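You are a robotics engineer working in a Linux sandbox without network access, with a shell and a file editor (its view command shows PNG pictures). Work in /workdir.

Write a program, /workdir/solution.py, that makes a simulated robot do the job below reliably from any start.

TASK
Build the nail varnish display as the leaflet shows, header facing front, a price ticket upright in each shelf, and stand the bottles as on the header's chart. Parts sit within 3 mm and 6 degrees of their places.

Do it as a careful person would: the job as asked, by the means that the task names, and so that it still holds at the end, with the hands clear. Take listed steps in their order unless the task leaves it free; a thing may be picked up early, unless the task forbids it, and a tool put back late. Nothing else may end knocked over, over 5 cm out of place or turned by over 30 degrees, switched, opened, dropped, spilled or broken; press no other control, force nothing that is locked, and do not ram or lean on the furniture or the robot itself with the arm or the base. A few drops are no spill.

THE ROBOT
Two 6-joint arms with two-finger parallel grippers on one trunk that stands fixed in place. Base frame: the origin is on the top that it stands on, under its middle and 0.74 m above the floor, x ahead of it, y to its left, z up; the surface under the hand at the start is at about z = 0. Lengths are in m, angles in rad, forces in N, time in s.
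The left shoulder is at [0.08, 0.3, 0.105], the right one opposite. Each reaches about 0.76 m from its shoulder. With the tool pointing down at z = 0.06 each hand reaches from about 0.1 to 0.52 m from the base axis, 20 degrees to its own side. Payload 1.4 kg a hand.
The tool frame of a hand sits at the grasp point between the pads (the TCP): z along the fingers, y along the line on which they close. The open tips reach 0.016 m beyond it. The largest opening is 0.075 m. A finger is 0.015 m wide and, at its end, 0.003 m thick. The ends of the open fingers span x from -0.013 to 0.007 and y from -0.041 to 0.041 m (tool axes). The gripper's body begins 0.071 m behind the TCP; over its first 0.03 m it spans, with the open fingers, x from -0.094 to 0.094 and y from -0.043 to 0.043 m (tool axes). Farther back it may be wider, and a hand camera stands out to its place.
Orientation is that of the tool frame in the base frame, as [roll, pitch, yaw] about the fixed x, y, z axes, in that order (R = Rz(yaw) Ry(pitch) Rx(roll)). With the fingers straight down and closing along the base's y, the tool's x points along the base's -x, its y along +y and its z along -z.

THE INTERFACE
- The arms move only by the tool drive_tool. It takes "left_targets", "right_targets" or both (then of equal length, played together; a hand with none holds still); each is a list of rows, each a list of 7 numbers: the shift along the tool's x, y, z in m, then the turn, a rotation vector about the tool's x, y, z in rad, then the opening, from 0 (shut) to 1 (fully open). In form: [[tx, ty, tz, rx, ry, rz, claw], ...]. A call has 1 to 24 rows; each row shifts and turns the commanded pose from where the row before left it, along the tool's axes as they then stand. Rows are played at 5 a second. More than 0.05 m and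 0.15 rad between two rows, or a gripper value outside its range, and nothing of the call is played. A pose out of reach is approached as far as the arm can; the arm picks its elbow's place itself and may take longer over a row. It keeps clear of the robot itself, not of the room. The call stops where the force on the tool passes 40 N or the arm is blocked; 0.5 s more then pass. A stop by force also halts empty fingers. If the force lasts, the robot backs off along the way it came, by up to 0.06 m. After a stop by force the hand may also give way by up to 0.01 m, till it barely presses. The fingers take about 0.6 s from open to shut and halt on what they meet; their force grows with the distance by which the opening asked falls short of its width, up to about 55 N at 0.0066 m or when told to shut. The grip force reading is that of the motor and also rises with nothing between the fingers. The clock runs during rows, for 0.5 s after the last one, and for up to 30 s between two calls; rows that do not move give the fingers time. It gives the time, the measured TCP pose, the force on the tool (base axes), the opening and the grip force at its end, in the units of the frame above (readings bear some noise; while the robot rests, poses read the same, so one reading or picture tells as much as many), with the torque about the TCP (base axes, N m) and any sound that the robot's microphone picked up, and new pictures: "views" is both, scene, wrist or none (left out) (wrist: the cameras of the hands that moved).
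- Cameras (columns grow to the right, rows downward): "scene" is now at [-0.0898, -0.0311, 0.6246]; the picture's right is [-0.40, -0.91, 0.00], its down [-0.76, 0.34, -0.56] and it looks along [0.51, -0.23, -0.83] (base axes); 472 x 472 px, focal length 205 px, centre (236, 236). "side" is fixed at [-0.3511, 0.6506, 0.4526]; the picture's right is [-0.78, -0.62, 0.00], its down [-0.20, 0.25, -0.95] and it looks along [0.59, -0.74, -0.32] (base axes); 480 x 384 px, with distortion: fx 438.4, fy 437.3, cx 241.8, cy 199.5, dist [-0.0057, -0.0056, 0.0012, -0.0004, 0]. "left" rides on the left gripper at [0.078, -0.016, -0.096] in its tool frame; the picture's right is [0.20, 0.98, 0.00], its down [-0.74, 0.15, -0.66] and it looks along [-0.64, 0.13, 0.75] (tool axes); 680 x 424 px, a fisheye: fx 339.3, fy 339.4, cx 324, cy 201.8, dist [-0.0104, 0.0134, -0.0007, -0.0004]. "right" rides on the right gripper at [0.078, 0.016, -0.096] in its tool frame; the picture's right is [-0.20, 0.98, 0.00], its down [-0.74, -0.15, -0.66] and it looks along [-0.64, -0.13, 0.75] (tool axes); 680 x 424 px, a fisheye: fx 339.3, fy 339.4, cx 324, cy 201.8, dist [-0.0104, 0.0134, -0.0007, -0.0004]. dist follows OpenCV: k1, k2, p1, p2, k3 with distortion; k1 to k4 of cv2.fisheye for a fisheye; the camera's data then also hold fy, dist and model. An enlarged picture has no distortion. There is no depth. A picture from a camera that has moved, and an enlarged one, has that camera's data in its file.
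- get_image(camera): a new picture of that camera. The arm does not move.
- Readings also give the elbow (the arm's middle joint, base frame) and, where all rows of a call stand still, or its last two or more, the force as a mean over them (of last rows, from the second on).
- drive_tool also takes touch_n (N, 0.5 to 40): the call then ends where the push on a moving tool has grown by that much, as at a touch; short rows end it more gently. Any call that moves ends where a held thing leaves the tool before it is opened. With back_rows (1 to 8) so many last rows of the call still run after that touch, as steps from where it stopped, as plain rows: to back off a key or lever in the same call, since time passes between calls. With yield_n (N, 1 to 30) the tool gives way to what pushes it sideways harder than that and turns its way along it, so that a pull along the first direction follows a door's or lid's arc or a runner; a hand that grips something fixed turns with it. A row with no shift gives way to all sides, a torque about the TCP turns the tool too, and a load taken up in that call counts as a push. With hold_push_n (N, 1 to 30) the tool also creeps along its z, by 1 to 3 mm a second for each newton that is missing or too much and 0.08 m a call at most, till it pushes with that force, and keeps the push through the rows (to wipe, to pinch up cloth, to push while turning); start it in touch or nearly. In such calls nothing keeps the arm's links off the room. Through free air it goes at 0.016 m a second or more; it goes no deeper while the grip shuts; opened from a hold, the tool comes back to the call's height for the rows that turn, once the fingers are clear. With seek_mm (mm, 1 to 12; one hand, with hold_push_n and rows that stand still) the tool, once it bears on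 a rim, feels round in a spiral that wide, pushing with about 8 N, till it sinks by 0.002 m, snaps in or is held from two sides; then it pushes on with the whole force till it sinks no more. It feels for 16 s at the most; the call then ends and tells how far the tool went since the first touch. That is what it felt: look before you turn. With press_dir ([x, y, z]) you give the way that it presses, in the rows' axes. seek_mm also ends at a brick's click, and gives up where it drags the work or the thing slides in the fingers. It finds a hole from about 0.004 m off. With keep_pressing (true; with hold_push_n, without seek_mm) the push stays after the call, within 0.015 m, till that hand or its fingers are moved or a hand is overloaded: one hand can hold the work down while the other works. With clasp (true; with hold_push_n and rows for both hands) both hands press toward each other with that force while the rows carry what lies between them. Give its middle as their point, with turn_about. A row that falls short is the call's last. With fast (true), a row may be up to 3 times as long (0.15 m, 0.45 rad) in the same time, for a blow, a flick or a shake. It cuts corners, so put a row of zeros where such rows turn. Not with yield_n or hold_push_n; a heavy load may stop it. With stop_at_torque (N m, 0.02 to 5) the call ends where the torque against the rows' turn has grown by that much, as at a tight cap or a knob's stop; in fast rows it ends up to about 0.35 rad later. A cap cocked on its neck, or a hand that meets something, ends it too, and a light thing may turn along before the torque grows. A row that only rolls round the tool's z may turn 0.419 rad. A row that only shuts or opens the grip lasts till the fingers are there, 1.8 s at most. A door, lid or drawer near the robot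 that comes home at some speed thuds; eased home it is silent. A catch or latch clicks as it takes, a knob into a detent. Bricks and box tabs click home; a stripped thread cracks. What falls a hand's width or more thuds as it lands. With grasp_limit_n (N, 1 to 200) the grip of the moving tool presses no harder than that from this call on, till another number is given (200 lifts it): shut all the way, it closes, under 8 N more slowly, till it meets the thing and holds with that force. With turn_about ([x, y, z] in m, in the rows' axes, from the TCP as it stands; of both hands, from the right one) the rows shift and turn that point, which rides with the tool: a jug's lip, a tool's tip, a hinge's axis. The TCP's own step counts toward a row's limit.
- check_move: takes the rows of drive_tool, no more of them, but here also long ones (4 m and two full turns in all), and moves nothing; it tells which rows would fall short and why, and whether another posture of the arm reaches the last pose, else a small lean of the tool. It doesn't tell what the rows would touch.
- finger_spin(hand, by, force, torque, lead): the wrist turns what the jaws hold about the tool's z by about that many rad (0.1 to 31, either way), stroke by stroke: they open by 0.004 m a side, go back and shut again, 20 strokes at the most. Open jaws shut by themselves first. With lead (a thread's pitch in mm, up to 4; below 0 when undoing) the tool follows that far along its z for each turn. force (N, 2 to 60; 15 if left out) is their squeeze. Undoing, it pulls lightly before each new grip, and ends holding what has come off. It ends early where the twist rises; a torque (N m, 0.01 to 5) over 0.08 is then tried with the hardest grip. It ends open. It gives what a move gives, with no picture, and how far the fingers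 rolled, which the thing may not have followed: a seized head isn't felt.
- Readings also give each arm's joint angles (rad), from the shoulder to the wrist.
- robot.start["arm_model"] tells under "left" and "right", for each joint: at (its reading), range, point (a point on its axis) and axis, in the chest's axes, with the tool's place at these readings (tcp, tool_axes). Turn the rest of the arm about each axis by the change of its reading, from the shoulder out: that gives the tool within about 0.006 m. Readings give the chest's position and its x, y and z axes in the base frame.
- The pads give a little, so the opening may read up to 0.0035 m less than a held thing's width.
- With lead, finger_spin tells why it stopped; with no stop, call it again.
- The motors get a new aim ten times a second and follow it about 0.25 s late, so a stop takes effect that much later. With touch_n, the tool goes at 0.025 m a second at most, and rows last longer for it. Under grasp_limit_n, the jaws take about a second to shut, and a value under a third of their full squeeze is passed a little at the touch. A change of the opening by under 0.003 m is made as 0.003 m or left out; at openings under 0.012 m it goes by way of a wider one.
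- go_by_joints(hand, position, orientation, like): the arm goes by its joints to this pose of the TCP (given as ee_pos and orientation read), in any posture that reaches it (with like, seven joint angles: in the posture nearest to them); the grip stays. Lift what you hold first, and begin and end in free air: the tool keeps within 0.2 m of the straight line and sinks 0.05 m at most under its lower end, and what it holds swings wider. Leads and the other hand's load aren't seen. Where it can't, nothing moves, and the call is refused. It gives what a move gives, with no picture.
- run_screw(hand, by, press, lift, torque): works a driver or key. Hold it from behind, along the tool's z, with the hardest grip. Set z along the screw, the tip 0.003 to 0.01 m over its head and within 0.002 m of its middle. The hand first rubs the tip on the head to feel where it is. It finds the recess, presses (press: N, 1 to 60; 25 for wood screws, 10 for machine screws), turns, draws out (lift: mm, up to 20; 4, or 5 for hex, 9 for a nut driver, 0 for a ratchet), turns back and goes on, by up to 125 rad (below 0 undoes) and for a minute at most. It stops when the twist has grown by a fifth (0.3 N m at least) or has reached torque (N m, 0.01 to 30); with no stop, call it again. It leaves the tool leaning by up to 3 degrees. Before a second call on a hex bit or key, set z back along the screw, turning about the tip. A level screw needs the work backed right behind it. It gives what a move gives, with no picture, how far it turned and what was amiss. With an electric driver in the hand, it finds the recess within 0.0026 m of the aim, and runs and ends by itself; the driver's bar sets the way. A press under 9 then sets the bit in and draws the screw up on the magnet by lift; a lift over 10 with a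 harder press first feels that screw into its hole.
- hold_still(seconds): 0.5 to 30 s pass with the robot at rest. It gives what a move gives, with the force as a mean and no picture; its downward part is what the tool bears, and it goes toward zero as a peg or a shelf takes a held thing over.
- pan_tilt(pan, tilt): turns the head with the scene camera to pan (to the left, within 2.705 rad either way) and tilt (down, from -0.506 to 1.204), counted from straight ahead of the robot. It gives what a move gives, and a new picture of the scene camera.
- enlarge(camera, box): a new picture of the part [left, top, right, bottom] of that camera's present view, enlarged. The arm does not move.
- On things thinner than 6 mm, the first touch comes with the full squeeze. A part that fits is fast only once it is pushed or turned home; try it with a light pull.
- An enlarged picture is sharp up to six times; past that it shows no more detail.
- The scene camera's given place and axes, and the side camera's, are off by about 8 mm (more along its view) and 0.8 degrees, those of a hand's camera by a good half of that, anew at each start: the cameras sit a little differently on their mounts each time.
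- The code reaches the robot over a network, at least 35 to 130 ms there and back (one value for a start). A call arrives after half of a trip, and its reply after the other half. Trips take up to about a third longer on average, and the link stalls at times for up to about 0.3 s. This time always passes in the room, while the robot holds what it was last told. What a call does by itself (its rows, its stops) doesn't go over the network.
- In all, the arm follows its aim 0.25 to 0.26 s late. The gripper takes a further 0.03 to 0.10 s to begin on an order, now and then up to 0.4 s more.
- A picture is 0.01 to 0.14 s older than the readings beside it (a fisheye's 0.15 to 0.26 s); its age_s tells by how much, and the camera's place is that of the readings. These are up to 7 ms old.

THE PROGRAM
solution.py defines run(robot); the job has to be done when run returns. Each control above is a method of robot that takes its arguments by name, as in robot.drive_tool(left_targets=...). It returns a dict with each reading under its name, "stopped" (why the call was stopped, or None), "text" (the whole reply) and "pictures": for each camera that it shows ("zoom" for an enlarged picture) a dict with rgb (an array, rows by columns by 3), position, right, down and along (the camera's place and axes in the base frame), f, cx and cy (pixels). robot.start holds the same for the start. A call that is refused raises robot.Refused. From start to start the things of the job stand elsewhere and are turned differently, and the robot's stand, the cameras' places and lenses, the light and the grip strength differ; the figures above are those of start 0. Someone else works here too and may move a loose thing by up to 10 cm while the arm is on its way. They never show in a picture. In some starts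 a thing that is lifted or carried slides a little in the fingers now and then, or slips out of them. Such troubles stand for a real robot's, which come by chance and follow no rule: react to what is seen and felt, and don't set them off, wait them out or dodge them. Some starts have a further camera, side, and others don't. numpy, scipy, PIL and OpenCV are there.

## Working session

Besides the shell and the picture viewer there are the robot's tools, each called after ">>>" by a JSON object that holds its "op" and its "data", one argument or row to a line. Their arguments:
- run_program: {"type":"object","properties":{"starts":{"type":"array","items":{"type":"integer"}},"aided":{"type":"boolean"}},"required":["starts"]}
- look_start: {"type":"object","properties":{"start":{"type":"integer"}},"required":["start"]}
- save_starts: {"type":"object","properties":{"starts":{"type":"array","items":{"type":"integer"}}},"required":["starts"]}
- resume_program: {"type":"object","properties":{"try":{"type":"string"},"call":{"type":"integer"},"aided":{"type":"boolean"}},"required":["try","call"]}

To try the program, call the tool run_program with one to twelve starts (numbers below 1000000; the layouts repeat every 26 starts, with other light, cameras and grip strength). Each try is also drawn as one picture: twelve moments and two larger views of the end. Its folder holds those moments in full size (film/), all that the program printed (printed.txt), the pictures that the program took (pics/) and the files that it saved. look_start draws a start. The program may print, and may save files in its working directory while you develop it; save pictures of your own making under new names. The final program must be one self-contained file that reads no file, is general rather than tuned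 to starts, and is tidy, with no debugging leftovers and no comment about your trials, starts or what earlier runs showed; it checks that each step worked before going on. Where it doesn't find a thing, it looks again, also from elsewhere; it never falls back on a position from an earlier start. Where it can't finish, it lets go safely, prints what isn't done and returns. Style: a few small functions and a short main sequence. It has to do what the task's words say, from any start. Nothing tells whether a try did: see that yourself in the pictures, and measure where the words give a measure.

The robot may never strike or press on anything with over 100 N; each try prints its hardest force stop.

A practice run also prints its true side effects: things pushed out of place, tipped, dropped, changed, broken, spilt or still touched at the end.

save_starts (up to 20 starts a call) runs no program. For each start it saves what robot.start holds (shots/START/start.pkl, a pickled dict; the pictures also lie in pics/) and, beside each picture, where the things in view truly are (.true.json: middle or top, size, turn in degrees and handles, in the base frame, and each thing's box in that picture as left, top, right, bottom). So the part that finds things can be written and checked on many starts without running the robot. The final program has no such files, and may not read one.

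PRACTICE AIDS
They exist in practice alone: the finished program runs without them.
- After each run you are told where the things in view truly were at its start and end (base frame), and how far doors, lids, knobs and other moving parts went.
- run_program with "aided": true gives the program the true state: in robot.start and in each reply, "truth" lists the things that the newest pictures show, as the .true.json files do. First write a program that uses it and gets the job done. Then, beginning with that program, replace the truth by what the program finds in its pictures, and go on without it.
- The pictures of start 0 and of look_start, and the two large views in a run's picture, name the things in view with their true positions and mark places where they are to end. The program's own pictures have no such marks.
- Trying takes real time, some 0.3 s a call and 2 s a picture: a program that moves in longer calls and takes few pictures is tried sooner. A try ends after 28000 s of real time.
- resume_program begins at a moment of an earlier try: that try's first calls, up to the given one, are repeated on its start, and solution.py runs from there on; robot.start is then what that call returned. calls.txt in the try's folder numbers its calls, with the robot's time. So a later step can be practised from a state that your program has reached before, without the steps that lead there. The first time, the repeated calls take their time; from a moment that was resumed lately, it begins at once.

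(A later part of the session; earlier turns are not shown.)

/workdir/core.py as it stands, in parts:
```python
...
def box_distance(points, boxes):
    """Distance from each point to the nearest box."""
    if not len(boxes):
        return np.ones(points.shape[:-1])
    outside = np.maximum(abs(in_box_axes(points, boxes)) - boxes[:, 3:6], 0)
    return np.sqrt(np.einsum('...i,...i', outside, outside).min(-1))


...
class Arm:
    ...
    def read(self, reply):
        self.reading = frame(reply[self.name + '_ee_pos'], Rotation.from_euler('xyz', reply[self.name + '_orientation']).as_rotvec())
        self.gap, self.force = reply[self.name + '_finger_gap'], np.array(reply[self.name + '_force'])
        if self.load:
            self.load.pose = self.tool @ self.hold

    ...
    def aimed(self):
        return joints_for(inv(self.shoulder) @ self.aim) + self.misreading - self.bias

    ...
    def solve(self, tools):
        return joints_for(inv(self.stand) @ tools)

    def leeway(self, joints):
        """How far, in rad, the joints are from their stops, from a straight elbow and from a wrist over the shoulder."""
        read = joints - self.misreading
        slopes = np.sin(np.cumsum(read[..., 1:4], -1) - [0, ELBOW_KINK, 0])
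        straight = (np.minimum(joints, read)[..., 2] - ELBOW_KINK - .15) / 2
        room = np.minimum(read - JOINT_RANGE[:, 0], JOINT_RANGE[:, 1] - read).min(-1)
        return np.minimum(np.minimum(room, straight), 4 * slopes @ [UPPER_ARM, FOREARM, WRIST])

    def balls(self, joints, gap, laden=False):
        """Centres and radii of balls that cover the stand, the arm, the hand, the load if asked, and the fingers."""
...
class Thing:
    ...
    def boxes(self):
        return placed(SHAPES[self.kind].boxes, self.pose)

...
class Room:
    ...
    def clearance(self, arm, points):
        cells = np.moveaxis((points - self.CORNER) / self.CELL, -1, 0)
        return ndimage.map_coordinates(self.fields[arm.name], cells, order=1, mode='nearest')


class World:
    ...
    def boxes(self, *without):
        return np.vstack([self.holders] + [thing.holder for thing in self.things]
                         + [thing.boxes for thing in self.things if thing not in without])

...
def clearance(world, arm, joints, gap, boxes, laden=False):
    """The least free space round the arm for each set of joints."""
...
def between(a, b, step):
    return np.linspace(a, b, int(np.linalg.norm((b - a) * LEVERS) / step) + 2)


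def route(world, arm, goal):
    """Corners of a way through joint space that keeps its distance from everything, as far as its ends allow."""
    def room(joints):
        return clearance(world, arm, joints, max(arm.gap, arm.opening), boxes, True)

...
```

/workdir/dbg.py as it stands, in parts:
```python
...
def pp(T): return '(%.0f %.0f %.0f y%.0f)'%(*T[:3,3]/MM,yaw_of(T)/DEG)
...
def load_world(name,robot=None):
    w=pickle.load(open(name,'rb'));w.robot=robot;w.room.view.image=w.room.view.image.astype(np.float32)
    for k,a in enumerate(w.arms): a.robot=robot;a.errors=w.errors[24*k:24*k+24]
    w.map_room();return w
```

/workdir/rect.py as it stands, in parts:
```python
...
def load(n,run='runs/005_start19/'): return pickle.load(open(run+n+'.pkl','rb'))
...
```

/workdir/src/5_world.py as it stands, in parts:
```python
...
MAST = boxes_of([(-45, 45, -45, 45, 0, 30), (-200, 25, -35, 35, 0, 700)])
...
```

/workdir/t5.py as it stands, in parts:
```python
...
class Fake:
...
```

```bash
cd /workdir; cat src/5_world.py
```

```text
# ---------------------------------------------------------------- what the robot knows

TABLE = (0, .75, -.95, .65)  # the stretch of x and y that is surveyed
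MAST = boxes_of([(-45, 45, -45, 45, 0, 30), (-200, 25, -35, 35, 0, 700)])
ROBOT_FOOT = boxes_of([(0, 60, -430, 430, 0, 30), (0, 100, 175, 425, 0, 5), (0, 100, -425, -175, 0, 5)])
GOOD_FIT, LOST_FIT = .45, .3


class Thing:
    """A part, with the holder that it came in and, once it is built in, the number of its seat."""

    def __init__(self, kind, pose, eye):
        self.kind, self.pose, self.seat, self.colours = kind, pose, None, []
        self.holder, self.first_seen_from, self.sure, self.vagueness = NO_BOXES, eye, False, np.inf

    @property
    def boxes(self):
        return placed(SHAPES[self.kind].boxes, self.pose)

    @property
    def levelled(self):
        return frame([*self.pose[:2, 3], rest_height(self.kind)], Z * yaw_of(self.pose))

    def sighted(self, view, pose):
        """Takes a pose that is news, or seen from nearer and steeper. A find is sure once it is seen from a second side."""
        sight = view.eye - pose[:3, 3]
        self.sure |= unit(sight) @ unit(self.first_seen_from - pose[:3, 3]) < np.cos(15 * DEG)
        vagueness = max(.3, sight @ sight / max(sight[2], MM))
        if vagueness < 1.2 * self.vagueness or distance(pose, self.pose) > 8 * MM * vagueness / .5 or self.seat is not None:
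            self.pose, self.vagueness = pose, vagueness
            self.holder = placed(SHAPES[self.kind].holder, self.levelled) if self.seat is None else NO_BOXES


def camera_pose(picture):
    axes = np.c_[picture['right'], picture['down'], picture['along']]
    return frame(picture['position'], Rotation.from_matrix(axes).as_rotvec())


def lens_matrix(picture):
    return np.array([[picture['f'], 0, picture['cx'] - .5], [0, picture['f'], picture['cy'] - .5], [0, 0, 1]])


def table_mosaic(robot, balls):
    """Enlarged pieces of the scene camera's picture, joined into a view straight down with 1 mm to a pixel."""
    whole = robot.get_image(camera='scene')['pictures']['scene']
    eye, side = np.array(whole['position']), whole['rgb'].shape[1] // 4
    pose, lens = frame(eye, np.pi * unit(X - Y)), dict(f=eye[2] / MM, cx=(TABLE[3] - eye[1]) / MM, cy=800 - eye[0] / MM)
    wide = View(whole['rgb'], camera_pose(whole), lens_matrix(whole), balls)
    table = grid(np.arange(.05, TABLE[1], .02), np.arange(*TABLE[2:], .02), [0])
    corners = np.unique(wide.pixels(table[wide.shows(table)]) // side, axis=0).astype(int) * side
    pieces = [robot.enlarge(camera='scene', box=[x, y, x + side, y + side])['pictures']['zoom'] for x, y in corners.tolist()]
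    mosaic = None
    for piece in [whole] + pieces:
        warp = lens_matrix(piece) @ camera_pose(piece)[:3, :3].T @ pose[:3, :3] @ inv(lens_matrix(lens))
        image = np.dstack([piece['rgb'], np.ones(piece['rgb'].shape[:2])]).astype(np.float32)
        image = cv2.warpPerspective(image, warp, (1600, 900), flags=cv2.INTER_LINEAR | cv2.WARP_INVERSE_MAP)
        image, covered = image[..., :3], image[..., 3] > .999
        if mosaic is None:
            mosaic = image
        elif covered.any():
            mosaic[covered] = image[covered] * mosaic[covered].mean() / image[covered].mean()
    return View(mosaic, pose, lens_matrix(lens), balls)


class Room:
    """Everything that is no part of the job, as tall as it could be from how it covers the bare table in the mosaic."""
    CELL, CORNER = 10 * MM, np.array([-.3, TABLE[2], 0])

    def __init__(self, view):
        self.view, self.fields = view, {}
        self.floor = grid(np.arange(*TABLE[:2], 5 * MM), np.arange(*TABLE[2:], 5 * MM), [0]).reshape(150, -1, 3)
        hue, saturation, value = cv2.split(cv2.cvtColor(view.colours(view.pixels(self.floor)), cv2.COLOR_RGB2HSV))
        tints = np.dstack([np.cos(hue * DEG), np.sin(hue * DEG)]) * saturation[..., None]
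        middle = (self.floor[..., 0] < .5) & (abs(self.floor[..., 1]) < .4)
        usual = np.median(tints[middle], 0)
        bare = np.linalg.norm(tints - usual, axis=-1) < .35 * np.linalg.norm(usual)
        self.bare = ndimage.median_filter(bare & (value > .35 * np.median(value[middle])), 3)
        self.armed = behind_balls(view.eye, self.floor.reshape(-1, 3), view.balls, 25 * MM).reshape(bare.shape)

    def places(self, reach, boxes):
        """Points of the table, 3 mm apart, that are within reach of where it is bare or hidden by the boxes."""
        near = ndimage.distance_transform_edt(~self.free_floor(boxes)) * 5 * MM <= reach
        points = grid(np.arange(.02, TABLE[1], 3 * MM), np.arange(*TABLE[2:], 3 * MM), [0])
        return points[self.on_floor(near, points)]

    def hiding_places(self, boxes):
        """Points of the table where the mosaic shows something else, and where nothing known stands."""
        points = self.places(.03, boxes)[::23]
        return points[~self.on_floor(self.bare, points) & (box_distance(points, boxes) > 15 * MM)]

    def free_floor(self, boxes):
        hidden = self.armed | behind_boxes(self.view.eye, self.floor.reshape(-1, 3), boxes, 14 * MM).reshape(self.bare.shape)
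        return self.bare[tuple(ndimage.distance_transform_edt(hidden, return_distances=False, return_indices=True))]

    def on_floor(self, mask, points):
        cells = np.round((points[..., :2] - self.floor[0, 0, :2]) / (5 * MM)).astype(int) + 1
        return np.pad(mask, 1)[np.clip(cells[..., 0], 1, len(mask) + 1), np.clip(cells[..., 1], 0, mask.shape[1] + 1)]

    def rebuild(self, boxes, arms):
        """For each arm, a field of distances to the room, the mast and the other arm where that is parked."""
        cells = self.CORNER + self.CELL * grid(range(115), range(160), range(60)).reshape(115, 160, 60, 3)
        eye, ahead = self.view.eye, np.clip(cells, [.04, -1, 0], [1, 1, .5])
        covered = ~self.on_floor(self.free_floor(boxes), eye + (ahead - eye) * eye[2] / (eye[2] - ahead[..., 2:]))
        filled = np.logical_and.accumulate(covered, 2) | (box_distance(cells, MAST) == 0)
        for arm, other in (arms, arms[::-1]):
            taken = filled.copy()
            for centre, radius in zip(*other.balls(PARKED, WIDEST)):
                i, j, k = (slice(max(0, n - 6), n + 7) for n in np.round((centre - self.CORNER) / self.CELL).astype(int))
                taken[i, j, k] |= np.linalg.norm(cells[i, j, k] - centre, axis=-1) < radius + self.CELL
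            self.fields[arm.name] = (ndimage.distance_transform_edt(~taken) - .5).astype(np.float32) * self.CELL

    def clearance(self, arm, points):
        cells = np.moveaxis((points - self.CORNER) / self.CELL, -1, 0)
        return ndimage.map_coordinates(self.fields[arm.name], cells, order=1, mode='nearest')


class World:
    """The things, the room and the arms, with a Kalman filter over the arms' errors and the place of the display's base."""

    def __init__(self, robot):
        self.robot, self.things, self.holders, self.room = robot, [], ROBOT_FOOT[1:], None
        self.errors, self.covariance = np.zeros(54), np.zeros((54, 54))
        self.arms = [Arm(robot, name, self.errors[24 * k:24 * k + 24]) for k, name in enumerate(('left', 'right'))]
        own = block_diag(spread((7,) * 3, (.5,) * 3), spread((4,) * 3, (1,) * 3), np.eye(6) * (2.2 * DEG) ** 2)
        self.covariance[:42, :42] = block_diag(own, np.zeros((6, 6)), own)
        stands = np.r_[0:6, 24:30]
        shared = np.vstack([np.block([[np.eye(3), -np.cross(arm.shoulder[:3, 3], np.eye(3)).T], [np.zeros((3, 3)), np.eye(3)]])
                            for arm in self.arms])
        self.covariance[np.ix_(stands, stands)] += shared @ spread((10, 10, 3), (1.4, 1.4, 1)) @ shared.T

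    def of(self, kind):
        return [thing for thing in self.things if thing.kind == kind]

    def loose(self, kind):
        return [thing for thing in self.of(kind) if thing.seat is None]

    def missing(self):
        return [kind for kind, count in COUNTS.items() if len(self.of(kind)) < count]

    @property
    def base(self):
        return self.of('base')[0]

    def boxes(self, *without):
        return np.vstack([self.holders] + [thing.holder for thing in self.things]
                         + [thing.boxes for thing in self.things if thing not in without])

    def robot_balls(self):
        return np.vstack([np.column_stack(arm.balls(arm.joints, arm.gap)) for arm in self.arms])

    def survey(self):
        """Finds the things and the room with the scene camera, while the arms are parked."""
        view = table_mosaic(self.robot, self.robot_balls())
        self.room = Room(view)
        self.observe(view)
        self.discover(view)
        self.map_room()

    def map_room(self):
        self.room.rebuild(np.vstack([self.boxes(), ROBOT_FOOT[:1]]), self.arms)

    def look(self, arm):
        """Takes a picture with a hand's camera and learns from it; gives the view and each thing's fit."""
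        picture = self.robot.enlarge(camera=arm.name, box=[112, 0, 536, 424])['pictures']['zoom']
        given = camera_pose(picture)
        self.forget(24 * self.arms.index(arm) + 18, np.eye(6) * (.12 * DEG) ** 2)
        view = View(picture['rgb'], arm.true_camera(given), lens_matrix(picture), self.robot_balls())
        fits = {}
        if self.of('base') and arm.load is not self.base:
            fits[self.base] = self.calibrate(arm, given, view)
            view.pose, view.balls = arm.true_camera(given), self.robot_balls()
        if arm.load:
            slide = restated(spread((3, 1, 3), (1, 3, 1)), inv(arm.hold))
            fit = fits[arm.load] = track(view, arm.load.kind, arm.tool @ arm.hold, slide, self.boxes(arm.load))
            if fit.quality > LOST_FIT:
                arm.load.pose, arm.hold = fit.pose, inv(arm.tool) @ fit.pose
        if arm.calibrated:
            fits.update(self.observe(view, *fits))
            self.discover(view)
        return view, fits

    def forget(self, first, covariance):
        """Starts six of the filter's numbers afresh."""
        part = slice(first, first + 6)
        self.errors[part] = self.covariance[part] = self.covariance[:, part] = 0
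        self.covariance[part, part] = covariance

    def calibrate(self, arm, given, view):
        """Corrects the arm's errors and the base's place from where the base appears in the view."""
        def miss(errors):
            self.errors[:] = errors
            return offset(self.base.pose @ twist(errors[48:]), arm.true_camera(given) @ seen)

        seen, errors = inv(view.pose) @ self.base.pose, self.errors.copy()
        slopes = np.array([miss(errors + step) for step in 1e-5 * np.eye(len(errors))]).T / 1e-5
        self.errors[:] = errors
        self.covariance[48:, 48:] += spread((.2, .2, 0), (0, 0, .1))
        expected = slopes @ self.covariance @ slopes.T
        fit = track(view, 'base', self.base.pose, expected + spread((3, 3, 1), (.3, .3, 1)), self.boxes(self.base))
        if fit.quality < GOOD_FIT or fit.seen < .1:
            return fit
        seen, self.base.sure = inv(view.pose) @ fit.pose, True
        if miss(errors) @ np.linalg.solve(expected + fit.covariance, miss(errors)) > 30:
            self.covariance[48:, 48:] += spread((5, 5, 0), (0, 0, 2))
        gain = self.covariance @ slopes.T @ inv(slopes @ self.covariance @ slopes.T + fit.covariance)
        for _ in range(3):
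            now = self.errors.copy()
            self.errors[:] = errors - gain @ (miss(now) - slopes @ (now - errors))
        self.covariance -= gain @ slopes @ self.covariance
        self.covariance = (self.covariance + self.covariance.T) / 2
        self.move_base(self.base.pose @ twist(self.errors[48:]))
        self.errors[48:] = 0
        return fit

    def move_base(self, pose):
        change = pose @ inv(self.base.pose)
        for thing in self.things:
            if thing.kind == 'base' or thing.seat is not None:
                thing.pose = change @ thing.pose

    def observe(self, view, *without):
        """Fits every thing that should be in view; a loose one that is plainly not there is forgotten."""
        fits, loads = {}, [arm.load for arm in self.arms]
        for thing in [thing for thing in self.things if thing not in (*without, *loads)]:
            if thing.seat is None:
                guess, covariance = thing.levelled, resting_spread(thing.kind)
            else:
                guess, covariance = self.base.pose @ SEATS[thing.kind][thing.seat], spread((1.2, 1.2, 1.2), (1, 1, .7))
            fit = fits[thing] = track(view, thing.kind, guess, covariance, self.boxes(thing))
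            if fit.quality > GOOD_FIT and fit.seen > (.15 if thing.sure else .5) and thing.kind != 'base':
                thing.sighted(view, fit.pose)
                self.note_colours(view, thing)
            elif fit.quality < LOST_FIT and fit.seen > .5 and thing.seat is None:
                self.things.remove(thing)
        return fits

    def discover(self, view):
        """Searches the view for the things that are not yet known."""
        for kind in sorted(self.missing(), key=('base', 'header', 'side', 'ticket', 'bottle', 'shelf').index):
            places = self.room.places({'base': .1, 'bottle': .02}.get(kind, .04), self.boxes())
            for fit in detect(view, kind, self.boxes(), places[view.shows(places)]):
                thing = Thing(kind, fit.pose, view.eye)
                others = np.vstack([NO_BOXES] + [other.boxes for other in self.things])
                apart = box_distance(apply(fit.pose, SHAPES[kind].balls[:, :3]), others) > SHAPES[kind].balls[:, 3]
                if fit.quality > GOOD_FIT and fit.seen > .5 and apart.all() and kind in self.missing():
                    thing.sighted(view, thing.levelled)
                    self.things.append(thing)
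                    self.note_colours(view, thing)

    def note_colours(self, view, thing):
        pass
```

```bash
cd /workdir; cat src/6_planner.py src/7_skills.py src/8_job.py
```

```text
# ---------------------------------------------------------------- paths

LEVERS = np.array([.4, .4, .3, .2, .15, .1])  # about how far each joint moves the hand, in m per rad


def clearance(world, arm, joints, gap, boxes, laden=False):
    """The least free space round the arm for each set of joints."""
    centres, radii = arm.balls(joints, gap, laden)
    inner, outer = centres[..., :INNER_BALLS - 5, :], centres[..., INNER_BALLS:, :]
    apart = (outer ** 2).sum(-1)[..., None] + (inner ** 2).sum(-1)[..., None, :] - 2 * outer @ np.swapaxes(inner, -1, -2)
    own = ((np.sqrt(np.maximum(apart, 0)) - radii[:INNER_BALLS - 5]).min(-1) - radii[INNER_BALLS:]).min(-1) - 5 * MM
    centres, radii = centres[..., STAND_BALLS:, :], radii[STAND_BALLS:]
    free = np.minimum(world.room.clearance(arm, centres), centres[..., 2])
    low = centres[..., 2] - radii < (boxes[:, 2] + (abs(boxes[:, 12:]) * boxes[:, 3:6]).sum(1)).max(initial=0) + 50 * MM
    free[low] = np.minimum(free[low], box_distance(centres[low], boxes))
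    return np.minimum((free - radii).min(-1), 8 * own)


def between(a, b, step):
    return np.linspace(a, b, int(np.linalg.norm((b - a) * LEVERS) / step) + 2)


def route(world, arm, goal):
    """Corners of a way through joint space that keeps its distance from everything, as far as its ends allow."""
    def room(joints):
        return clearance(world, arm, joints, max(arm.gap, arm.opening), boxes, True)

    def passable(joints):
        away = np.linalg.norm((joints[:, None] - ends) * LEVERS, axis=-1)
        needed = np.minimum(margin, (room(ends) - 2 * MM + away * margin / .12).min(1))
        return (room(joints) > needed) & (arm.leeway(joints) > min(0, arm.leeway(ends).min() - DEG))

    boxes, ends = world.boxes(arm.load), np.array([arm.aimed, goal])
    tools = arm.tool_at(ends)
    exits = np.vstack([arm.solve(move(tools, way)) for move in (raised, backed) for way in (.02, .05, .1)]
                      + [ends - np.array([0, 1, 0, 0, 0, 0]) * lift * DEG for lift in (5, 12, 25, 40)])
    for margin, count in zip(np.array([25, 22, 14, 8]) * MM * (1 if arm.calibrated else 2.5), (0, 150, 300, 400)):
        along = ends[0] + np.clip(RANDOM.uniform(-.5, 1.5, (count, 1)), 0, 1) * (ends[1] - ends[0])
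        nodes = np.vstack([exits, along + RANDOM.normal([0, -.7, 0, 0, 0, 0], 1, (count, 6)) * RANDOM.uniform(.03, .6, (count, 1))])
        nodes = np.vstack([ends, nodes[passable(nodes)]])
        costs, cleared = np.linalg.norm((nodes[:, None] - nodes) * LEVERS, axis=-1) + .02, set()
        for _ in range(120):
            before, chain = dijkstra(costs, indices=1, return_predecessors=True)[1], [0]
            if before[0] < 0:
                break
            while chain[-1] != 1:
                chain.append(before[chain[-1]])
            for a, b in zip(chain, chain[1:]):
                if (a, b) not in cleared and not passable(between(nodes[a], nodes[b], .6 * margin)).all():
                    costs[a, b] = costs[b, a] = 0
                    break
                cleared.add((a, b))
            else:
                return nodes[chain]
    raise Trouble(f'no free way for the {arm.name} arm')


def travel(world, arm, goal):
    """Takes the arm to these joints: briskly in the open, slowly and without friction where it is tight."""
    for other in world.arms:
        if other is not arm and goal is not PARKED and abs(other.aimed - PARKED).max() > 12 * DEG:
            travel(world, other, PARKED)
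    corners = route(world, arm, goal)
    path = np.vstack([between(a, b, 4 * MM)[:-1] for a, b in zip(corners, corners[1:])] + [goal])
    room = clearance(world, arm, path, max(arm.gap, arm.opening), world.boxes(arm.load), True)
    room = ndimage.minimum_filter1d(room, 9)
    tools = arm.tool_at(path)
    steps = abs(np.array([offset(a, b) for a, b in zip(tools, tools[1:])]))
    pace = np.clip(room[1:] / (50 * MM), .12, 1) * (.5 if arm.load and arm.load.kind == 'base' else 1)
    rows = np.maximum(np.linalg.norm(steps[:, :3], axis=1) / .04, np.linalg.norm(steps[:, 3:], axis=1) / .125) / pace
    rows = np.r_[0, np.cumsum(np.maximum(rows, abs(np.diff(path, axis=0)).max(1) / .15))]
    picks = np.interp(np.linspace(0, rows[-1], int(rows[-1]) + 2)[1:], rows, np.arange(len(path)))
    arm.glide(np.array([np.interp(picks, np.arange(len(path)), joint) for joint in path.T]).T,
              1. * (room[picks.astype(int)] < 18 * MM))


def viewpoints(world, arm, points, reach, subject=None):
    """Joints from which the hand's camera looks at the points from about that far, and how good each view is."""
    count, boxes = 4000, world.boxes(arm.load)
    tools = pointing(np.zeros(3), *(RANDOM.uniform(*limits, count) * DEG for limits in ((-150, 150), (-20, 70), (-45, 45))))
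    sight = RANDOM.normal([-.47, 0, .88], [.05, .12, 0], (count, 3)) * reach * RANDOM.uniform(.85, 1.25, (count, 1))
    tools[:, :3, 3] = points.mean(0) - (tools[:, :3, :3] @ (LENS + sight)[..., None])[..., 0]
    steep = unit((tools @ np.r_[LENS, 1])[:, :3] - points.mean(0))[:, 2]
    joints = arm.solve(tools)
    chosen = np.flatnonzero((arm.leeway(joints) > 8 * DEG) & (steep > .42))[:400]
    chosen = chosen[clearance(world, arm, joints[chosen], arm.gap, boxes, True) > (30 if arm.calibrated else 65) * MM][:80]
    boxes = world.boxes(arm.load, subject)
    hidden = np.array([behind_boxes(apply(tool, LENS), points, boxes, 0).mean() for tool in tools[chosen]])
    return joints[chosen], .3 * steep[chosen] - hidden - .3 * np.linalg.norm((joints[chosen] - arm.joints) * LEVERS, axis=1)


# ---------------------------------------------------------------- grasps

def pinches(pads, headings, tilts, width, slack, cost=0):
    """Rows of pad point, heading, tilt, the part's width there, the fingers' opening and a cost."""
    return [(*np.multiply(pad, MM), heading * DEG, tilt * DEG, width * MM, (width + 2 * slack) * MM, cost)
            for pad in pads for heading in headings for tilt in tilts]


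class Grasps:
    """The ways to hold a kind of part, how deep its seat is, and the turns that it may take at either end."""

    def __init__(self, kind, rows, depth, back, leans=(0,), yaws=(0,)):
        rows, shape = np.array(rows), SHAPES[kind]
        tools = backed(pointing(rows[:, :3], rows[:, 3], rows[:, 4]), 8 * MM)
        hand = np.vstack([hand_balls(1), hand_balls(-1)])
        fits = (box_distance(apply(tools, hand[:, :3]), shape.boxes) > hand[:, 3] + 2 * MM).all(1)
        middle = np.average(shape.boxes[:, :2], 0, shape.boxes[:, 3:6].prod(1))
        costs = rows[:, 7] + np.linalg.norm(rows[:, :2] - middle, axis=1) / .08 + .3 * rows[:, 4] ** 2
        self.tools, self.widths, self.openings, self.costs = tools[fits], rows[fits, 5], rows[fits, 6], costs[fits]
        leans, yaws = grid(leans, yaws).T[..., None] * DEG
        self.turns, self.turn_costs = frame(turn=Z * yaws) @ frame(turn=X * leans), (leans / (6 * DEG)) ** 2
        self.depth, self.back = depth * MM, back * MM


GRASPS = {
    'base': Grasps('base', pinches(grid((-70, 70), (-20, 0, 20), [20]), (90, -90), (0, 15, 30), 14.4, 10), 10, 35),
    'side': Grasps('side', pinches([(0, -5, 36), (0, 22, 56), (0, 45, 64)], (90, -90), range(-20, 70, 10), 5, 10), 18, 45),
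    'shelf': Grasps('shelf', pinches(grid((-40, -20, 0, 20, 40), [0], [12]), (0, 180), (-10, 0, 10), 43, 7)
                    + pinches(grid((-40, -20, 0, 20, 40), [0], [15]), (0, 180), (-25, 20, 30, 40), 43, 7, .1)
                    + pinches([(0, 5.7, 19)], (90, -90), (15, 25, 35, 42), 58, 7, 2), 11, 28),
    'header': Grasps('header', pinches(grid((-68, -45, -22, 0, 22, 45, 68), [0], (55, 75, 95, 115)), (0, 180),
                                       range(-30, 110, 15), 3, 10), 28, 40, (-3, 0, 3)),
    'ticket': Grasps('ticket', pinches(grid((-10, 0, 10), [0], [26]), (0, 180), range(-30, 60, 15), 2, 7), 10, 25,
                     (-9, -4, 0, 4, 9)),
    'bottle': Grasps('bottle', pinches([(0, 0, 52)], [0], (0, 15, 25, 35, 42, 48), 14.4, 8), 10, 32, yaws=range(0, 360, 15))}


def stations(arm, kind, tools):
    """Joints at a grasp, before it, and lifted from it."""
    grasps = GRASPS[kind]
    return arm.solve(np.stack([tools, backed(tools, grasps.back), raised(tools, grasps.depth + 10 * MM)]))


def options(world, arm, kind, pose, fixed, movable, wanted=True):
    """For each grasp of a part at this pose, its lowest cost and the part's pose for that; clearing the way costs 10."""
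    grasps = GRASPS[kind]
    poses = pose @ grasps.turns
    joints = stations(arm, kind, poses[:, None] @ grasps.tools)
    leeway = arm.leeway(joints).min(0)
    able = (leeway > 2 * DEG) & wanted
    costs, gaps = np.full(able.shape, np.inf), np.broadcast_to(grasps.openings, able.shape)[able]
    if able.any():
        room, spare = (clearance(world, arm, joints[:, able], gaps, boxes).min(0) for boxes in (fixed, movable))
        tight = np.where(spare > 3 * MM, 3 * MM / np.maximum(np.minimum(room, spare), MM), 10 + 3 * MM / np.maximum(room, MM))
        costs[able] = np.where(room > 1.5 * MM, tight + 3 * DEG / leeway[able], np.inf)
    costs += grasps.turn_costs + grasps.costs / 2
    return costs.min(0), poses[costs.argmin(0)]


class Move:
    """One arm's way to take a thing to a target with one grasp; the cost is infinite where there is none."""

    def __init__(self, world, arm, thing, target):
        self.arm, self.thing, self.target = arm, thing, target
        movable = [other for other in world.loose('bottle') + world.loose('shelf') if other is not thing]
        boxes = world.boxes(thing, *movable), np.vstack([NO_BOXES] + [other.boxes for other in movable])
        placing, ends = options(world, arm, thing.kind, target, *boxes)
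        picking, starts = options(world, arm, thing.kind, thing.pose, *boxes, placing < np.inf)
        self.grasp = np.argmin(picking + placing)
        self.cost = (picking + placing)[self.grasp] + .5 * (abs(arm.aimed - PARKED).max() < 12 * DEG)
        self.start, self.end = starts[self.grasp], ends[self.grasp]


def best_move(world, things, target):
    return min((Move(world, arm, thing, target) for arm in world.arms if arm.calibrated for thing in things), key=lambda move: move.cost)


# ---------------------------------------------------------------- handling

def pick(world, move):
    """Looks at the thing from just before the grasp, takes it and lifts it clear of its holder."""
    arm, thing, grasps = move.arm, move.thing, GRASPS[move.thing.kind]
    planned, grasp = thing.pose, inv(thing.pose) @ move.start @ grasps.tools[move.grasp]
    arm.grip(grasps.openings[move.grasp])
    travel(world, arm, arm.solve(backed(planned @ grasp, grasps.back)))
    fit = world.look(arm)[1].get(thing)
    if thing not in world.things or fit.quality < GOOD_FIT or distance(thing.pose, planned) > 12 * MM:
        raise Trouble(f'the {thing.kind} is not where it was')
    goal = thing.pose @ grasp
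    arm.settle(backed(goal, grasps.back * .8), 2.5 * MM)
    arm.settle(goal, 1.5 * MM)
    arm.grip(0)
    if abs(arm.gap - grasps.widths[move.grasp] + MM) > 4 * MM:
        arm.grip(grasps.openings[move.grasp])
        arm.glide(arm.line(goal, backed(goal, grasps.back), 5 * MM))
        raise Trouble(f'the fingers missed the {thing.kind}')
    world.holders, thing.holder = np.vstack([world.holders, thing.holder]), NO_BOXES
    arm.load, arm.hold = thing, inv(grasps.tools[move.grasp])
    arm.glide(arm.line(arm.tool, raised(goal, grasps.depth + 10 * MM), 5 * MM))
    world.look(arm)


def seat_pose(world, kind, number):
    """Where a seat is, judged from the parts that form it."""
    seat = SEATS[kind][number]
    hosts = [thing for thing in world.things if thing.seat is not None and thing.kind == HOSTS[kind]]
    hosts = [host for host in hosts if host.kind == 'side' or abs(SEATS['shelf'][host.seat][1, 3] - seat[1, 3]) < 20 * MM]
    shifts = [offset(world.base.pose @ seat, host.pose @ inv(SEATS[host.kind][host.seat]) @ seat) for host in hosts]
    return world.base.pose @ seat @ twist(np.mean(shifts or [np.zeros(6)], 0) * [1, 1, 1, 0, 0, 1])


HOSTS = {'side': 'base', 'shelf': 'side', 'header': 'side', 'ticket': 'shelf', 'bottle': 'shelf'}


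def sink(arm, goal, height):
    """Aims the tool at a height over the goal and tells how far above that it stays."""
    arm.glide([*arm.line(raised(goal, arm.tool[2, 3] - goal[2, 3]), raised(goal, height), 2 * MM)])
    return arm.tool[2, 3] - goal[2, 3] - height


def insert(world, move, number):
    arm, thing, grasps = move.arm, move.thing, GRASPS[move.thing.kind]
    turn = inv(move.target) @ move.end

    def goal():
        return seat_pose(world, thing.kind, number) @ turn @ inv(arm.hold)

    travel(world, arm, arm.solve(raised(goal(), grasps.depth + 10 * MM)))
    for _ in range(2):
        world.look(arm)
        arm.settle(raised(goal(), grasps.depth + 4 * MM), .7 * MM)
    world.look(arm)
    for k in range(4):
        short = sink(arm, goal(), grasps.depth - 8 * MM)
        print('entry', short)
        if short < 4 * MM:
            break
        world.look(arm)
        arm.settle(raised(goal(), grasps.depth + 3 * MM), .7 * MM)
    print('home', sink(arm, goal(), -4 * MM))
    world.look(arm)
    release(arm, grasps.openings[move.grasp], grasps.back)
    thing.seat = number
    world.look(arm)


def release(arm, opening, back):
    arm.load = None
    arm.grip(opening)
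    arm.glide(arm.line(arm.tool, backed(arm.tool, back), 5 * MM))


# ---------------------------------------------------------------- the job

def fold(arm):
    """Lifts an arm from where it starts and folds it away."""
    start = arm.aimed
    lifted = start + np.array([0, -15, 10, 5, 0, 0]) * DEG
    corners = [start, lifted, np.r_[start[0], PARKED[1:]], PARKED]
    arm.glide(np.vstack([between(a, b, 22 * MM)[1:] for a, b in zip(corners, corners[1:])]), 0)


def calibrate(world, arm):
    """Has an arm look at the base from many sides. An arm that gets too few good views is not used."""
    visited, target, good = [PARKED], apply(world.base.pose, grid((-.06, .06), (-.06, .06), [.03])), 0
    for reach in (.33, .33, .3, .25, .25, .3, .22, .22, .36, .4, .44, .48, .5):
        joints, scores = viewpoints(world, arm, target, reach)
        if len(joints) and good < 8:
            visited.append(joints[np.argmax(scores + .5 * np.linalg.norm(joints[:, None] - visited, axis=-1).min(1))])
            try:
                travel(world, arm, visited[-1])
            except Trouble:
                continue
            good += world.look(arm)[1][world.base].quality > GOOD_FIT
            arm.calibrated = good > 3


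def inspect(world, points, subject=None):
    """Looks at the points with the hand that gets the best view of them, if any does."""
    views = [(score - .6 * reach, arm, joints) for arm in world.arms if arm.calibrated for reach in (.22, .3, .42)
             for joints, score in zip(*viewpoints(world, arm, points, reach, subject))]
    if views:
        _, arm, joints = max(views, key=lambda view: view[0])
        travel(world, arm, joints)
        return world.look(arm)[0]


def take_stock(world):
    """Looks round until every part is known, and has been seen from two sides."""
    unsearched = world.room.hiding_places(world.boxes())
    for _ in range(20):
        doubtful = [thing for thing in world.things if not thing.sure]
        if doubtful:
            inspect(world, apply(doubtful[0].pose, SHAPES[doubtful[0].kind].balls[:, :3]), doubtful[0])
            world.things = [thing for thing in world.things if thing.sure or thing is not doubtful[0]]
        elif not world.missing():
            return world.map_room()
        elif len(unsearched):
            near = np.linalg.norm(unsearched[:, None] - unsearched, axis=-1) < .08
            patch = near[np.argmax(near.sum(1) / (.3 + box_distance(unsearched, world.boxes())))]
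            view = inspect(world, unsearched[patch] + Z * .01)
            seen = patch & view.sees(unsearched + Z * .01, world.boxes()) if view else patch
            unsearched = unsearched[~(seen if seen.sum() > 3 else patch)]
    raise Trouble('not found: ' + ', '.join(world.missing()))
```

```bash
cd /workdir; cat solution.py dev.py dbg.py build.py t5.py t6.py
```

```text
import sys;sys.path.insert(0,'/workdir')
from dev import *
def run(robot):
    w,fresh=begin(robot);tr=robot.start.get('truth',[])
    if fresh:
        for a in w.arms: fold(a)
        w.survey();compare(w,tr);pickle.dump(tr,open('truth.pkl','wb'));checkpoint(w)
        for a in w.arms[::-1]:
            calibrate(w,a);w.map_room()
            log(a.name,fmt(a.errors[:6]),'|',fmt(a.errors[6:12]),'|',a.errors[12:18]/DEG,a.errors[18:]/DEG)
        take_stock(w);compare(w,tr)
    for kind in SEATS:
        for n in range(COUNTS[kind]):
            if any(t.seat==n for t in w.of(kind)): continue
            checkpoint(w)
            m=best_move(w,w.loose(kind),w.base.pose@SEATS[kind][n]);log('MOVE',kind,n,m.arm.name,'%.2f'%m.cost,fmt(offset(np.eye(4),GRASPS[kind].tools[m.grasp])))
            if m.cost>10: return
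            pick(w,m);insert(w,m,n)
    checkpoint(w)
"""dev hooks: log.txt, overlays in looks/, checkpoints"""
from dbg import *
T0=time.time();S=dict(calls=0,t=0,n=0,truth=None)
def log(*a): print('%4.0f %4.0f c%d'%(time.time()-T0,S['t'],S['calls']),*a,file=open('log.txt','a'))
class Rob:
    def __init__(s,r): s.r=r;s.start=r.start;s.Refused=r.Refused
    def __getattr__(s,n):
        def f(**k):
            S['calls']+=1;d=getattr(s.r,n)(**k);S['t']=d.get('time_s',S['t'])
            if d.get('truth'): S['truth']=d['truth']
            if d.get('stopped'): log('STOPPED',d['stopped'])
            for l in d['text'].splitlines():
                if 'sound' in l.lower() or 'heard' in l.lower(): log('TEXT',l)
            S['last']=d
            return d
        return f
def overlay(w,view,fits,name):
    im=bgr(view)
    for t,f in fits.items():
        if f.seen>0:
            draw(view,t.kind,f.pose,im,w.boxes(t),(0,255,0) if f.quality>GOOD_FIT else (0,0,255))
    os.makedirs('looks',exist_ok=True);cv2.imwrite('looks/'+name+'.jpg',im)
_look=World.look
def look(w,arm,*a,**k):
    before=list(w.things);pre=dict(things=[(t.kind,t.pose,t.seat) for t in w.things],hold=arm.hold,tool=arm.tool)
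    view,fits=_look(w,arm,*a,**k);S['n']+=1;name='%03d'%S['n']
    overlay(w,view,fits,name)
    pickle.dump(dict(rgb=cv2.imencode('.png',S['last']['pictures']['zoom']['rgb'])[1],pose=view.pose,focal=view.focal,centre=view.centre,balls=view.balls,pre=pre,fits=[(t.kind,f.pose,f.quality,t.seat,t is arm.load) for t,f in fits.items()],boxes=[w.boxes(t) for t in fits],truth=S['truth'],tool=arm.tool),open('looks/'+name+'.pkl','wb'))
    log('look',name,arm.name,' '.join('%s%s:%.2f/%.2f'%(t.kind[:2],'*' if t is arm.load else '' if t.seat is None else t.seat,f.quality,f.seen) for t,f in fits.items() if f.seen>.05),'LOST '+' '.join(t.kind for t in before if t not in w.things) if len(w.things)<len(before) else '')
    return view,fits
World.look=look
_survey=World.survey
def survey(w):
    _survey(w);v=w.room.view;im=bgr(v)
    for t in w.things: draw(v,t.kind,t.pose,im,w.boxes(t))
    S['n']+=1;os.makedirs('looks',exist_ok=True);cv2.imwrite('looks/%03ds.jpg'%S['n'],im);log('survey missing',w.missing())
World.survey=survey
def compare(w,truth):
    out=[]
    for t in truth:
        k=kind_of(t['name']);P=true_pose(t);c=w.of(k)
        if c:
            b=min(c,key=lambda x:distance(x.pose,P));d=(b.pose[:3,3]-P[:3,3])/MM;out.append('%s(%.0f,%.0f)'%(k[:2],d[0],d[1]))
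    log('err',' '.join(out))
import builtins
core.print=lambda *a: log('PRINT',*a)
def hook(name):
    f=getattr(core,name)
    def g(*a,**k):
        t=time.time();r=f(*a,**k)
        if time.time()-t>3 and name in('route','best_move'): log(name,'took %.0f'%(time.time()-t))
        return r
    setattr(core,name,g);globals()[name]=g
for n in ('route','best_move'): hook(n)
_settle=Arm.settle
def settle(a,goal,*x,**k):
    c=S['calls'];_settle(a,goal,*x,**k);log('  settle',S['calls']-c,fmt(offset(goal,a.tool)))
Arm.settle=settle
def checkpoint(w): save_world(w,'w%d.pkl'%S['calls']);log('CHECKPOINT')
def begin(robot):
    r=Rob(robot)
    if 'arm_model' in robot.start and robot.start['time_s']<.1: return World(r),True
    name=open('/workdir/resume.txt').read().strip();S['calls']=int(name.split('/w')[-1][:-4]);return load_world('/workdir/'+name,r),False
import pickle,time,glob,sys,os
from core import *
import core
np.set_printoptions(precision=3,suppress=True,linewidth=200)
def draw(view,kind,pose,im,boxes=NO_BOXES,col=(0,255,0),scale=1):
    pose=facing(view,kind,pose)
    P,_,_=seen_edges(view,SHAPES[kind],pose,boxes)
    for u in view.pixels(apply(pose,P)): cv2.circle(im,tuple(((u+.5)*scale*16-8).astype(int).tolist()),10,col,-1,cv2.LINE_AA,4)
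def bgr(view): return np.clip(view.image,0,255).astype(np.uint8)[...,::-1].copy()
def stack(ims,cols):
    h=max(i.shape[0] for i in ims);w=max(i.shape[1] for i in ims);W=np.zeros((h*((len(ims)+cols-1)//cols),w*cols,3),np.uint8)
    for k,i in enumerate(ims): W[k//cols*h:k//cols*h+i.shape[0],k%cols*w:k%cols*w+i.shape[1]]=i
    return W
def fmt(x): return ' '.join('%.1f'%v for v in np.r_[x[:3]/MM,x[3:]/DEG])
def pp(T): return '(%.0f %.0f %.0f y%.0f)'%(*T[:3,3]/MM,yaw_of(T)/DEG)
def kind_of(name): return [k for k,n in (('base','base'),('side','side'),('shelf','shelf'),('header','header'),('ticket','ticket'),('bottle','varnish')) if n in name][0]
def true_pose(t): return frame([*t['centre'][:2],t['foot_top_z'][0]],Z*t['yaw']*DEG)
def save_world(w,name,calls=0):
    import copy
    r=w.robot;w.robot=None
    for a in w.arms: a.robot=None
    room=w.room;w.room=copy.copy(room);w.room.fields={};w.room.view=copy.copy(room.view);w.room.view.maps={};w.room.view.image=np.clip(room.view.image,0,255).astype(np.uint8)
    pickle.dump(w,open(name,'wb'));w.robot=r;w.room=room
    for a in w.arms: a.robot=r
def load_world(name,robot=None):
    w=pickle.load(open(name,'rb'));w.robot=robot;w.room.view.image=w.room.view.image.astype(np.float32)
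    for k,a in enumerate(w.arms): a.robot=robot;a.errors=w.errors[24*k:24*k+24]
    w.map_room();return w
import glob,sys
src=''.join(open(f).read() for f in sorted(glob.glob('/workdir/src/*.py'))).rstrip()+'\n'
open('/workdir/core.py','w').write(src)
if len(sys.argv)>1: open('/workdir/solution.py','w').write(src)
from dbg import *
from types import SimpleNamespace as NS
# dry run of calibrate with a fake robot (no pictures)
class Fake:
    def __init__(s,w): s.w=w;s.rows=0
    def drive_tool(s,**k):
        n=[x for x in k if 'targets' in x][0];name=n.split('_')[0];a=[a for a in s.w.arms if a.name==name][0];R=np.array(k[n]);s.rows+=len(R)
        assert np.linalg.norm(R[:,:3],axis=1).max()<.05 and np.linalg.norm(R[:,3:6],axis=1).max()<.15,(np.linalg.norm(R[:,:3],axis=1).max(),np.linalg.norm(R[:,3:6],axis=1).max())
        return {name+'_ee_pos':a.aim[:3,3],name+'_orientation':Rotation.from_matrix(a.aim[:3,:3]).as_euler('xyz'),name+'_finger_gap':a.opening,name+'_force':[0,0,0],'stopped':None}
if __name__=='__main__':
  for f in sys.argv[1:]:
    w=load_world(f);r=Fake(w)
    for a in w.arms: a.robot=r;a.play([a.aimed]*0+list(between(a.aimed,PARKED,.01)))
    def look(arm): print('   ',arm.name,(arm.joints/DEG).round(),r.rows,'%.1f'%(time.time()-t0));return None,{w.base:NS(quality=1)}
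    w.look=look;t0=time.time()
    for a in w.arms[::-1]:
        try: calibrate(w,a)
        except Trouble as e: print(e)
from dbg import *
w=load_world('runs/012_start19/w0.pkl');a=w.arms[1]
for q in (PARKED,np.array([0,.44,1.33,1.38,0,0]),np.array([0,-20,70,80,0,0])*DEG):
    c,r=a.balls(q,.075);print(a.leeway(q),clearance(w,a,q[None],.075,w.boxes()))
    d=np.linalg.norm(c[INNER_BALLS:,None]-c[:INNER_BALLS-5],axis=-1)-r[INNER_BALLS:,None]-r[:INNER_BALLS-5];print(d.min(),np.unravel_index(d.argmin(),d.shape),INNER_BALLS,[len(b) for b in ARM_BALLS])
    print((w.room.clearance(a,c)-r)[:20],(box_distance(c,w.boxes())-r)[:20])
```

```bash
cd /workdir; ls runs/015_start19 runs/015_start19/looks; cat runs/015_start19/calls.txt | tail -25 | cut -c1-150; cat > t8.py <<'E'
from t5 import *
w=load_world('runs/015_start19/w13.pkl');r=Fake(w)
for a in w.arms:
    a.robot=r
    print(a.name,a.aimed/DEG,a.joints/DEG)
    c,rad=a.balls(a.aimed,.075)
    print(clearance(w,a,a.aimed[None],.075,w.boxes()),(w.room.clearance(a,c)-rad)[STAND_BALLS:].min(),(box_distance(c,w.boxes())-rad)[STAND_BALLS:].min())
for t in w.things: print(t.kind,pp(t.pose))
E
python3 t8.py
```

```text
runs/015_start19:
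calls.txt
film
film.png
log.txt
looks
pics
printed.txt
solution.py
truth.pkl
w13.pkl

runs/015_start19/looks:
001s.jpg
002.jpg
002.pkl
003.jpg
003.pkl
004.jpg
004.pkl
005.jpg
005.pkl
006.jpg
006.pkl
007.jpg
007.pkl
008.jpg
008.pkl
009.jpg
009.pkl
8 13.6 s enlarge
9 13.7 s enlarge
10 13.8 s enlarge
11 13.9 s enlarge
12 14.1 s enlarge
13 14.2 s enlarge
14 34.4 s drive_tool
15 35.6 s drive_tool
16 35.8 s enlarge
17 41.9 s drive_tool
18 43.5 s drive_tool
19 43.6 s enlarge
20 47.5 s drive_tool
21 47.6 s enlarge
22 50.6 s drive_tool
23 50.7 s enlarge
24 55.4 s drive_tool
25 55.5 s enlarge
26 59.5 s drive_tool
27 59.6 s enlarge
28 66.1 s drive_tool
29 66.2 s enlarge
30 73.8 s drive_tool
31 75.1 s drive_tool
32 75.2 s enlarge
left [  0. -27.  70.  15.   0.   0.] [  0.27  -26.775  69.394  16.115  -0.17   -0.765]
[0.152] 0.19158428561687468 0.15221917525349607
right [  0. -27.  70.  15.   0.   0.] [ -0.349 -26.833  70.203  15.931   0.143  -0.085]
[0.119] 0.11940986222028732 0.1431553962730202
base (293 43 0 y-89)
header (529 229 6 y-67)
side (411 -107 6 y-97)
ticket (422 -293 6 y-80)
ticket (372 -300 6 y99)
ticket (470 -285 6 y-80)
bottle (227 -243 0 y-129)
bottle (169 -176 0 y-126)
bottle (289 -226 0 y-122)
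bottle (164 -57 0 y-105)
bottle (256 -163 0 y-117)
bottle (160 -250 0 y-137)
bottle (281 -100 0 y-106)
bottle (289 -282 0 y-128)
bottle (224 -89 0 y-108)
shelf (560 69 0 y-175)
shelf (236 275 0 y-77)
shelf (347 371 0 y113)
```

View /workdir/runs/015_start19/looks/001s.jpg

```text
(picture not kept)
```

```bash
cd /workdir; cat > t8.py <<'E'
from t5 import *
w=load_world('runs/015_start19/w13.pkl');r=Fake(w)
L=pickle.load(open('runs/015_start19/looks/009.pkl','rb'))
a=w.arms[1];q=a.solve(L['tool']);print(q/DEG,pp(L['tool']))
a.aim=a.reading=L['tool'];a.calibrated=True
c,rad=a.balls(a.aimed,.075)
print(clearance(w,a,a.aimed[None],.075,w.boxes()),(w.room.clearance(a,c)-rad)[STAND_BALLS:].min(),(box_distance(c,w.boxes())-rad)[STAND_BALLS:].min(),a.leeway(a.aimed))
try: print(route(w,a,PARKED)/DEG)
except Trouble as e: print(e)
for k,P,s in L['pre']['things']: print(k,pp(P))
E
python3 t8.py; cat runs/015_start19/printed.txt | tail -20
```

```text
[ 57.584   9.92  101.259  44.647   5.571 -90.26 ] (306 36 110 y-30)
[0.05] 0.05040813362598419 0.06183917220934637 0.4836741569211711
no free way for the right arm
base (293 43 0 y-89)
header (537 231 5 y-71)
side (410 -106 5 y-97)
ticket (422 -293 6 y-80)
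ticket (372 -300 6 y99)
ticket (468 -285 4 y-81)
bottle (227 -243 0 y-129)
bottle (167 -176 -0 y-126)
bottle (286 -226 0 y-122)
bottle (163 -58 -1 y-105)
bottle (255 -163 -0 y-117)
bottle (160 -250 0 y-137)
bottle (279 -99 -0 y-106)
bottle (289 -282 0 y-128)
bottle (222 -89 -1 y-108)
shelf (559 69 -1 y-175)
shelf (237 275 -2 y-78)
shelf (349 371 -1 y113)
side (539 -209 6 y58)
  File "<frozen runpy>", line 88, in _run_code
  File "solution.py", line 11, in run
    take_stock(w);compare(w,tr)
    ~~~~~~~~~~^^^
  File "/workdir/core.py", line 1204, in take_stock
    inspect(world, apply(doubtful[0].pose, SHAPES[doubtful[0].kind].balls[:, :3]), doubtful[0])
    ~~~~~~~^^^^^^^^^^^^^^^^^^^^^^^^^^^^^^^^^^^^^^^^^^^^^^^^^^^^^^^^^^^^^^^^^^^^^^^^^^^^^^^^^^^^
  File "/workdir/core.py", line 1194, in inspect
    travel(world, arm, joints)
    ~~~~~~^^^^^^^^^^^^^^^^^^^^
  File "/workdir/core.py", line 982, in travel
    corners = route(world, arm, goal)
  File "/workdir/dev.py", line 50, in g
    t=time.time();r=f(*a,**k)
                    ~^^^^^^^^
  File "/workdir/core.py", line 974, in route
    raise Trouble(f'no free way for the {arm.name} arm')
core.Trouble: no free way for the right arm
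```

```bash
cd /workdir; cat >> t8.py <<'E'
P=between(a.aimed,PARKED,.02)
c,rad=a.balls(P,.075)
print(np.c_[clearance(w,a,P,.075,w.boxes()),(w.room.clearance(a,c)-rad)[:,STAND_BALLS:].min(1),(box_distance(c,w.boxes())-rad)[:,STAND_BALLS:].min(1),a.leeway(P)][::2])
k=clearance(w,a,P,.075,w.boxes()).argmin();j=(w.room.clearance(a,c[k])-rad)[STAND_BALLS:].argmin()+STAND_BALLS;print(c[k,j],rad[j],j)
f=w.room.fields['right']
im=np.zeros((115,160),np.uint8)
im=(np.clip((f<0).sum(2)*5,0,255)).astype(np.uint8)
cv2.imwrite('pics/a.png',cv2.resize(im[::-1,::-1],None,fx=5,fy=5,interpolation=0))
E
python3 t8.py | tail -32
```

```text
side (410 -106 5 y-97)
ticket (422 -293 6 y-80)
ticket (372 -300 6 y99)
ticket (468 -285 4 y-81)
bottle (227 -243 0 y-129)
bottle (167 -176 -0 y-126)
bottle (286 -226 0 y-122)
bottle (163 -58 -1 y-105)
bottle (255 -163 -0 y-117)
bottle (160 -250 0 y-137)
bottle (279 -99 -0 y-106)
bottle (289 -282 0 y-128)
bottle (222 -89 -1 y-108)
shelf (559 69 -1 y-175)
shelf (237 275 -2 y-78)
shelf (349 371 -1 y113)
side (539 -209 6 y58)
[[ 0.05   0.05   0.062  0.484]
 [ 0.023  0.023  0.091  0.6  ]
 [-0.004 -0.004  0.122  0.648]
 [-0.019 -0.019  0.124  0.628]
 [-0.013 -0.013  0.126  0.608]
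 [-0.005 -0.005  0.129  0.587]
 [-0.009 -0.009  0.131  0.567]
 [-0.021 -0.021  0.133  0.547]
 [-0.017 -0.017  0.135  0.527]
 [-0.016 -0.016  0.137  0.507]
 [ 0.009  0.009  0.139  0.486]
 [ 0.042  0.042  0.14   0.466]
 [ 0.076  0.076  0.142  0.446]
 [ 0.105  0.105  0.143  0.335]]
[ 0.349 -0.131  0.433] 0.031 36
```

View /workdir/pics/a.png

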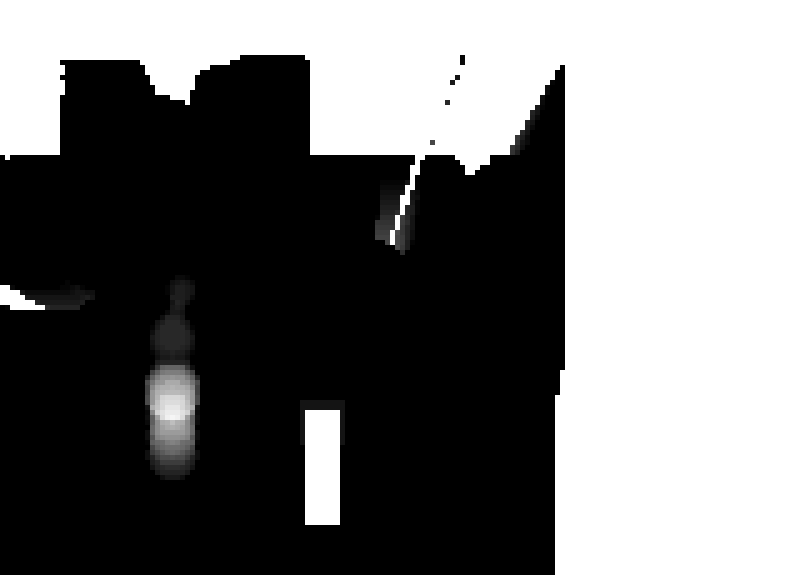

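```bash
cd /workdir; python3 - <<'E'
import re
p='src/5_world.py';s=open(p).read()
s=s.replace("""        filled = np.logical_and.accumulate(covered, 2) | (box_distance(cells, MAST) == 0)
""","""        filled = np.logical_and.accumulate(covered, 2)
        filled[..., 15:] = ndimage.grey_opening(filled[..., 15:], (4, 4, 1))  # what is thin is not taken to be tall
        filled |= box_distance(cells, MAST) == 0
""")
open(p,'w').write(s)
E
python3 build.py; python3 t8.py | head -8
```

```text
[ 57.584   9.92  101.259  44.647   5.571 -90.26 ] (306 36 110 y-30)
[0.062] 0.06397965675592422 0.06183917220934637 0.4836741569211711
[[ 57.584   9.92  101.259  44.647   5.571 -90.26 ]
 [  0.    -27.     70.     15.      0.      0.   ]]
base (293 43 0 y-89)
header (537 231 5 y-71)
side (410 -106 5 y-97)
ticket (422 -293 6 y-80)
```

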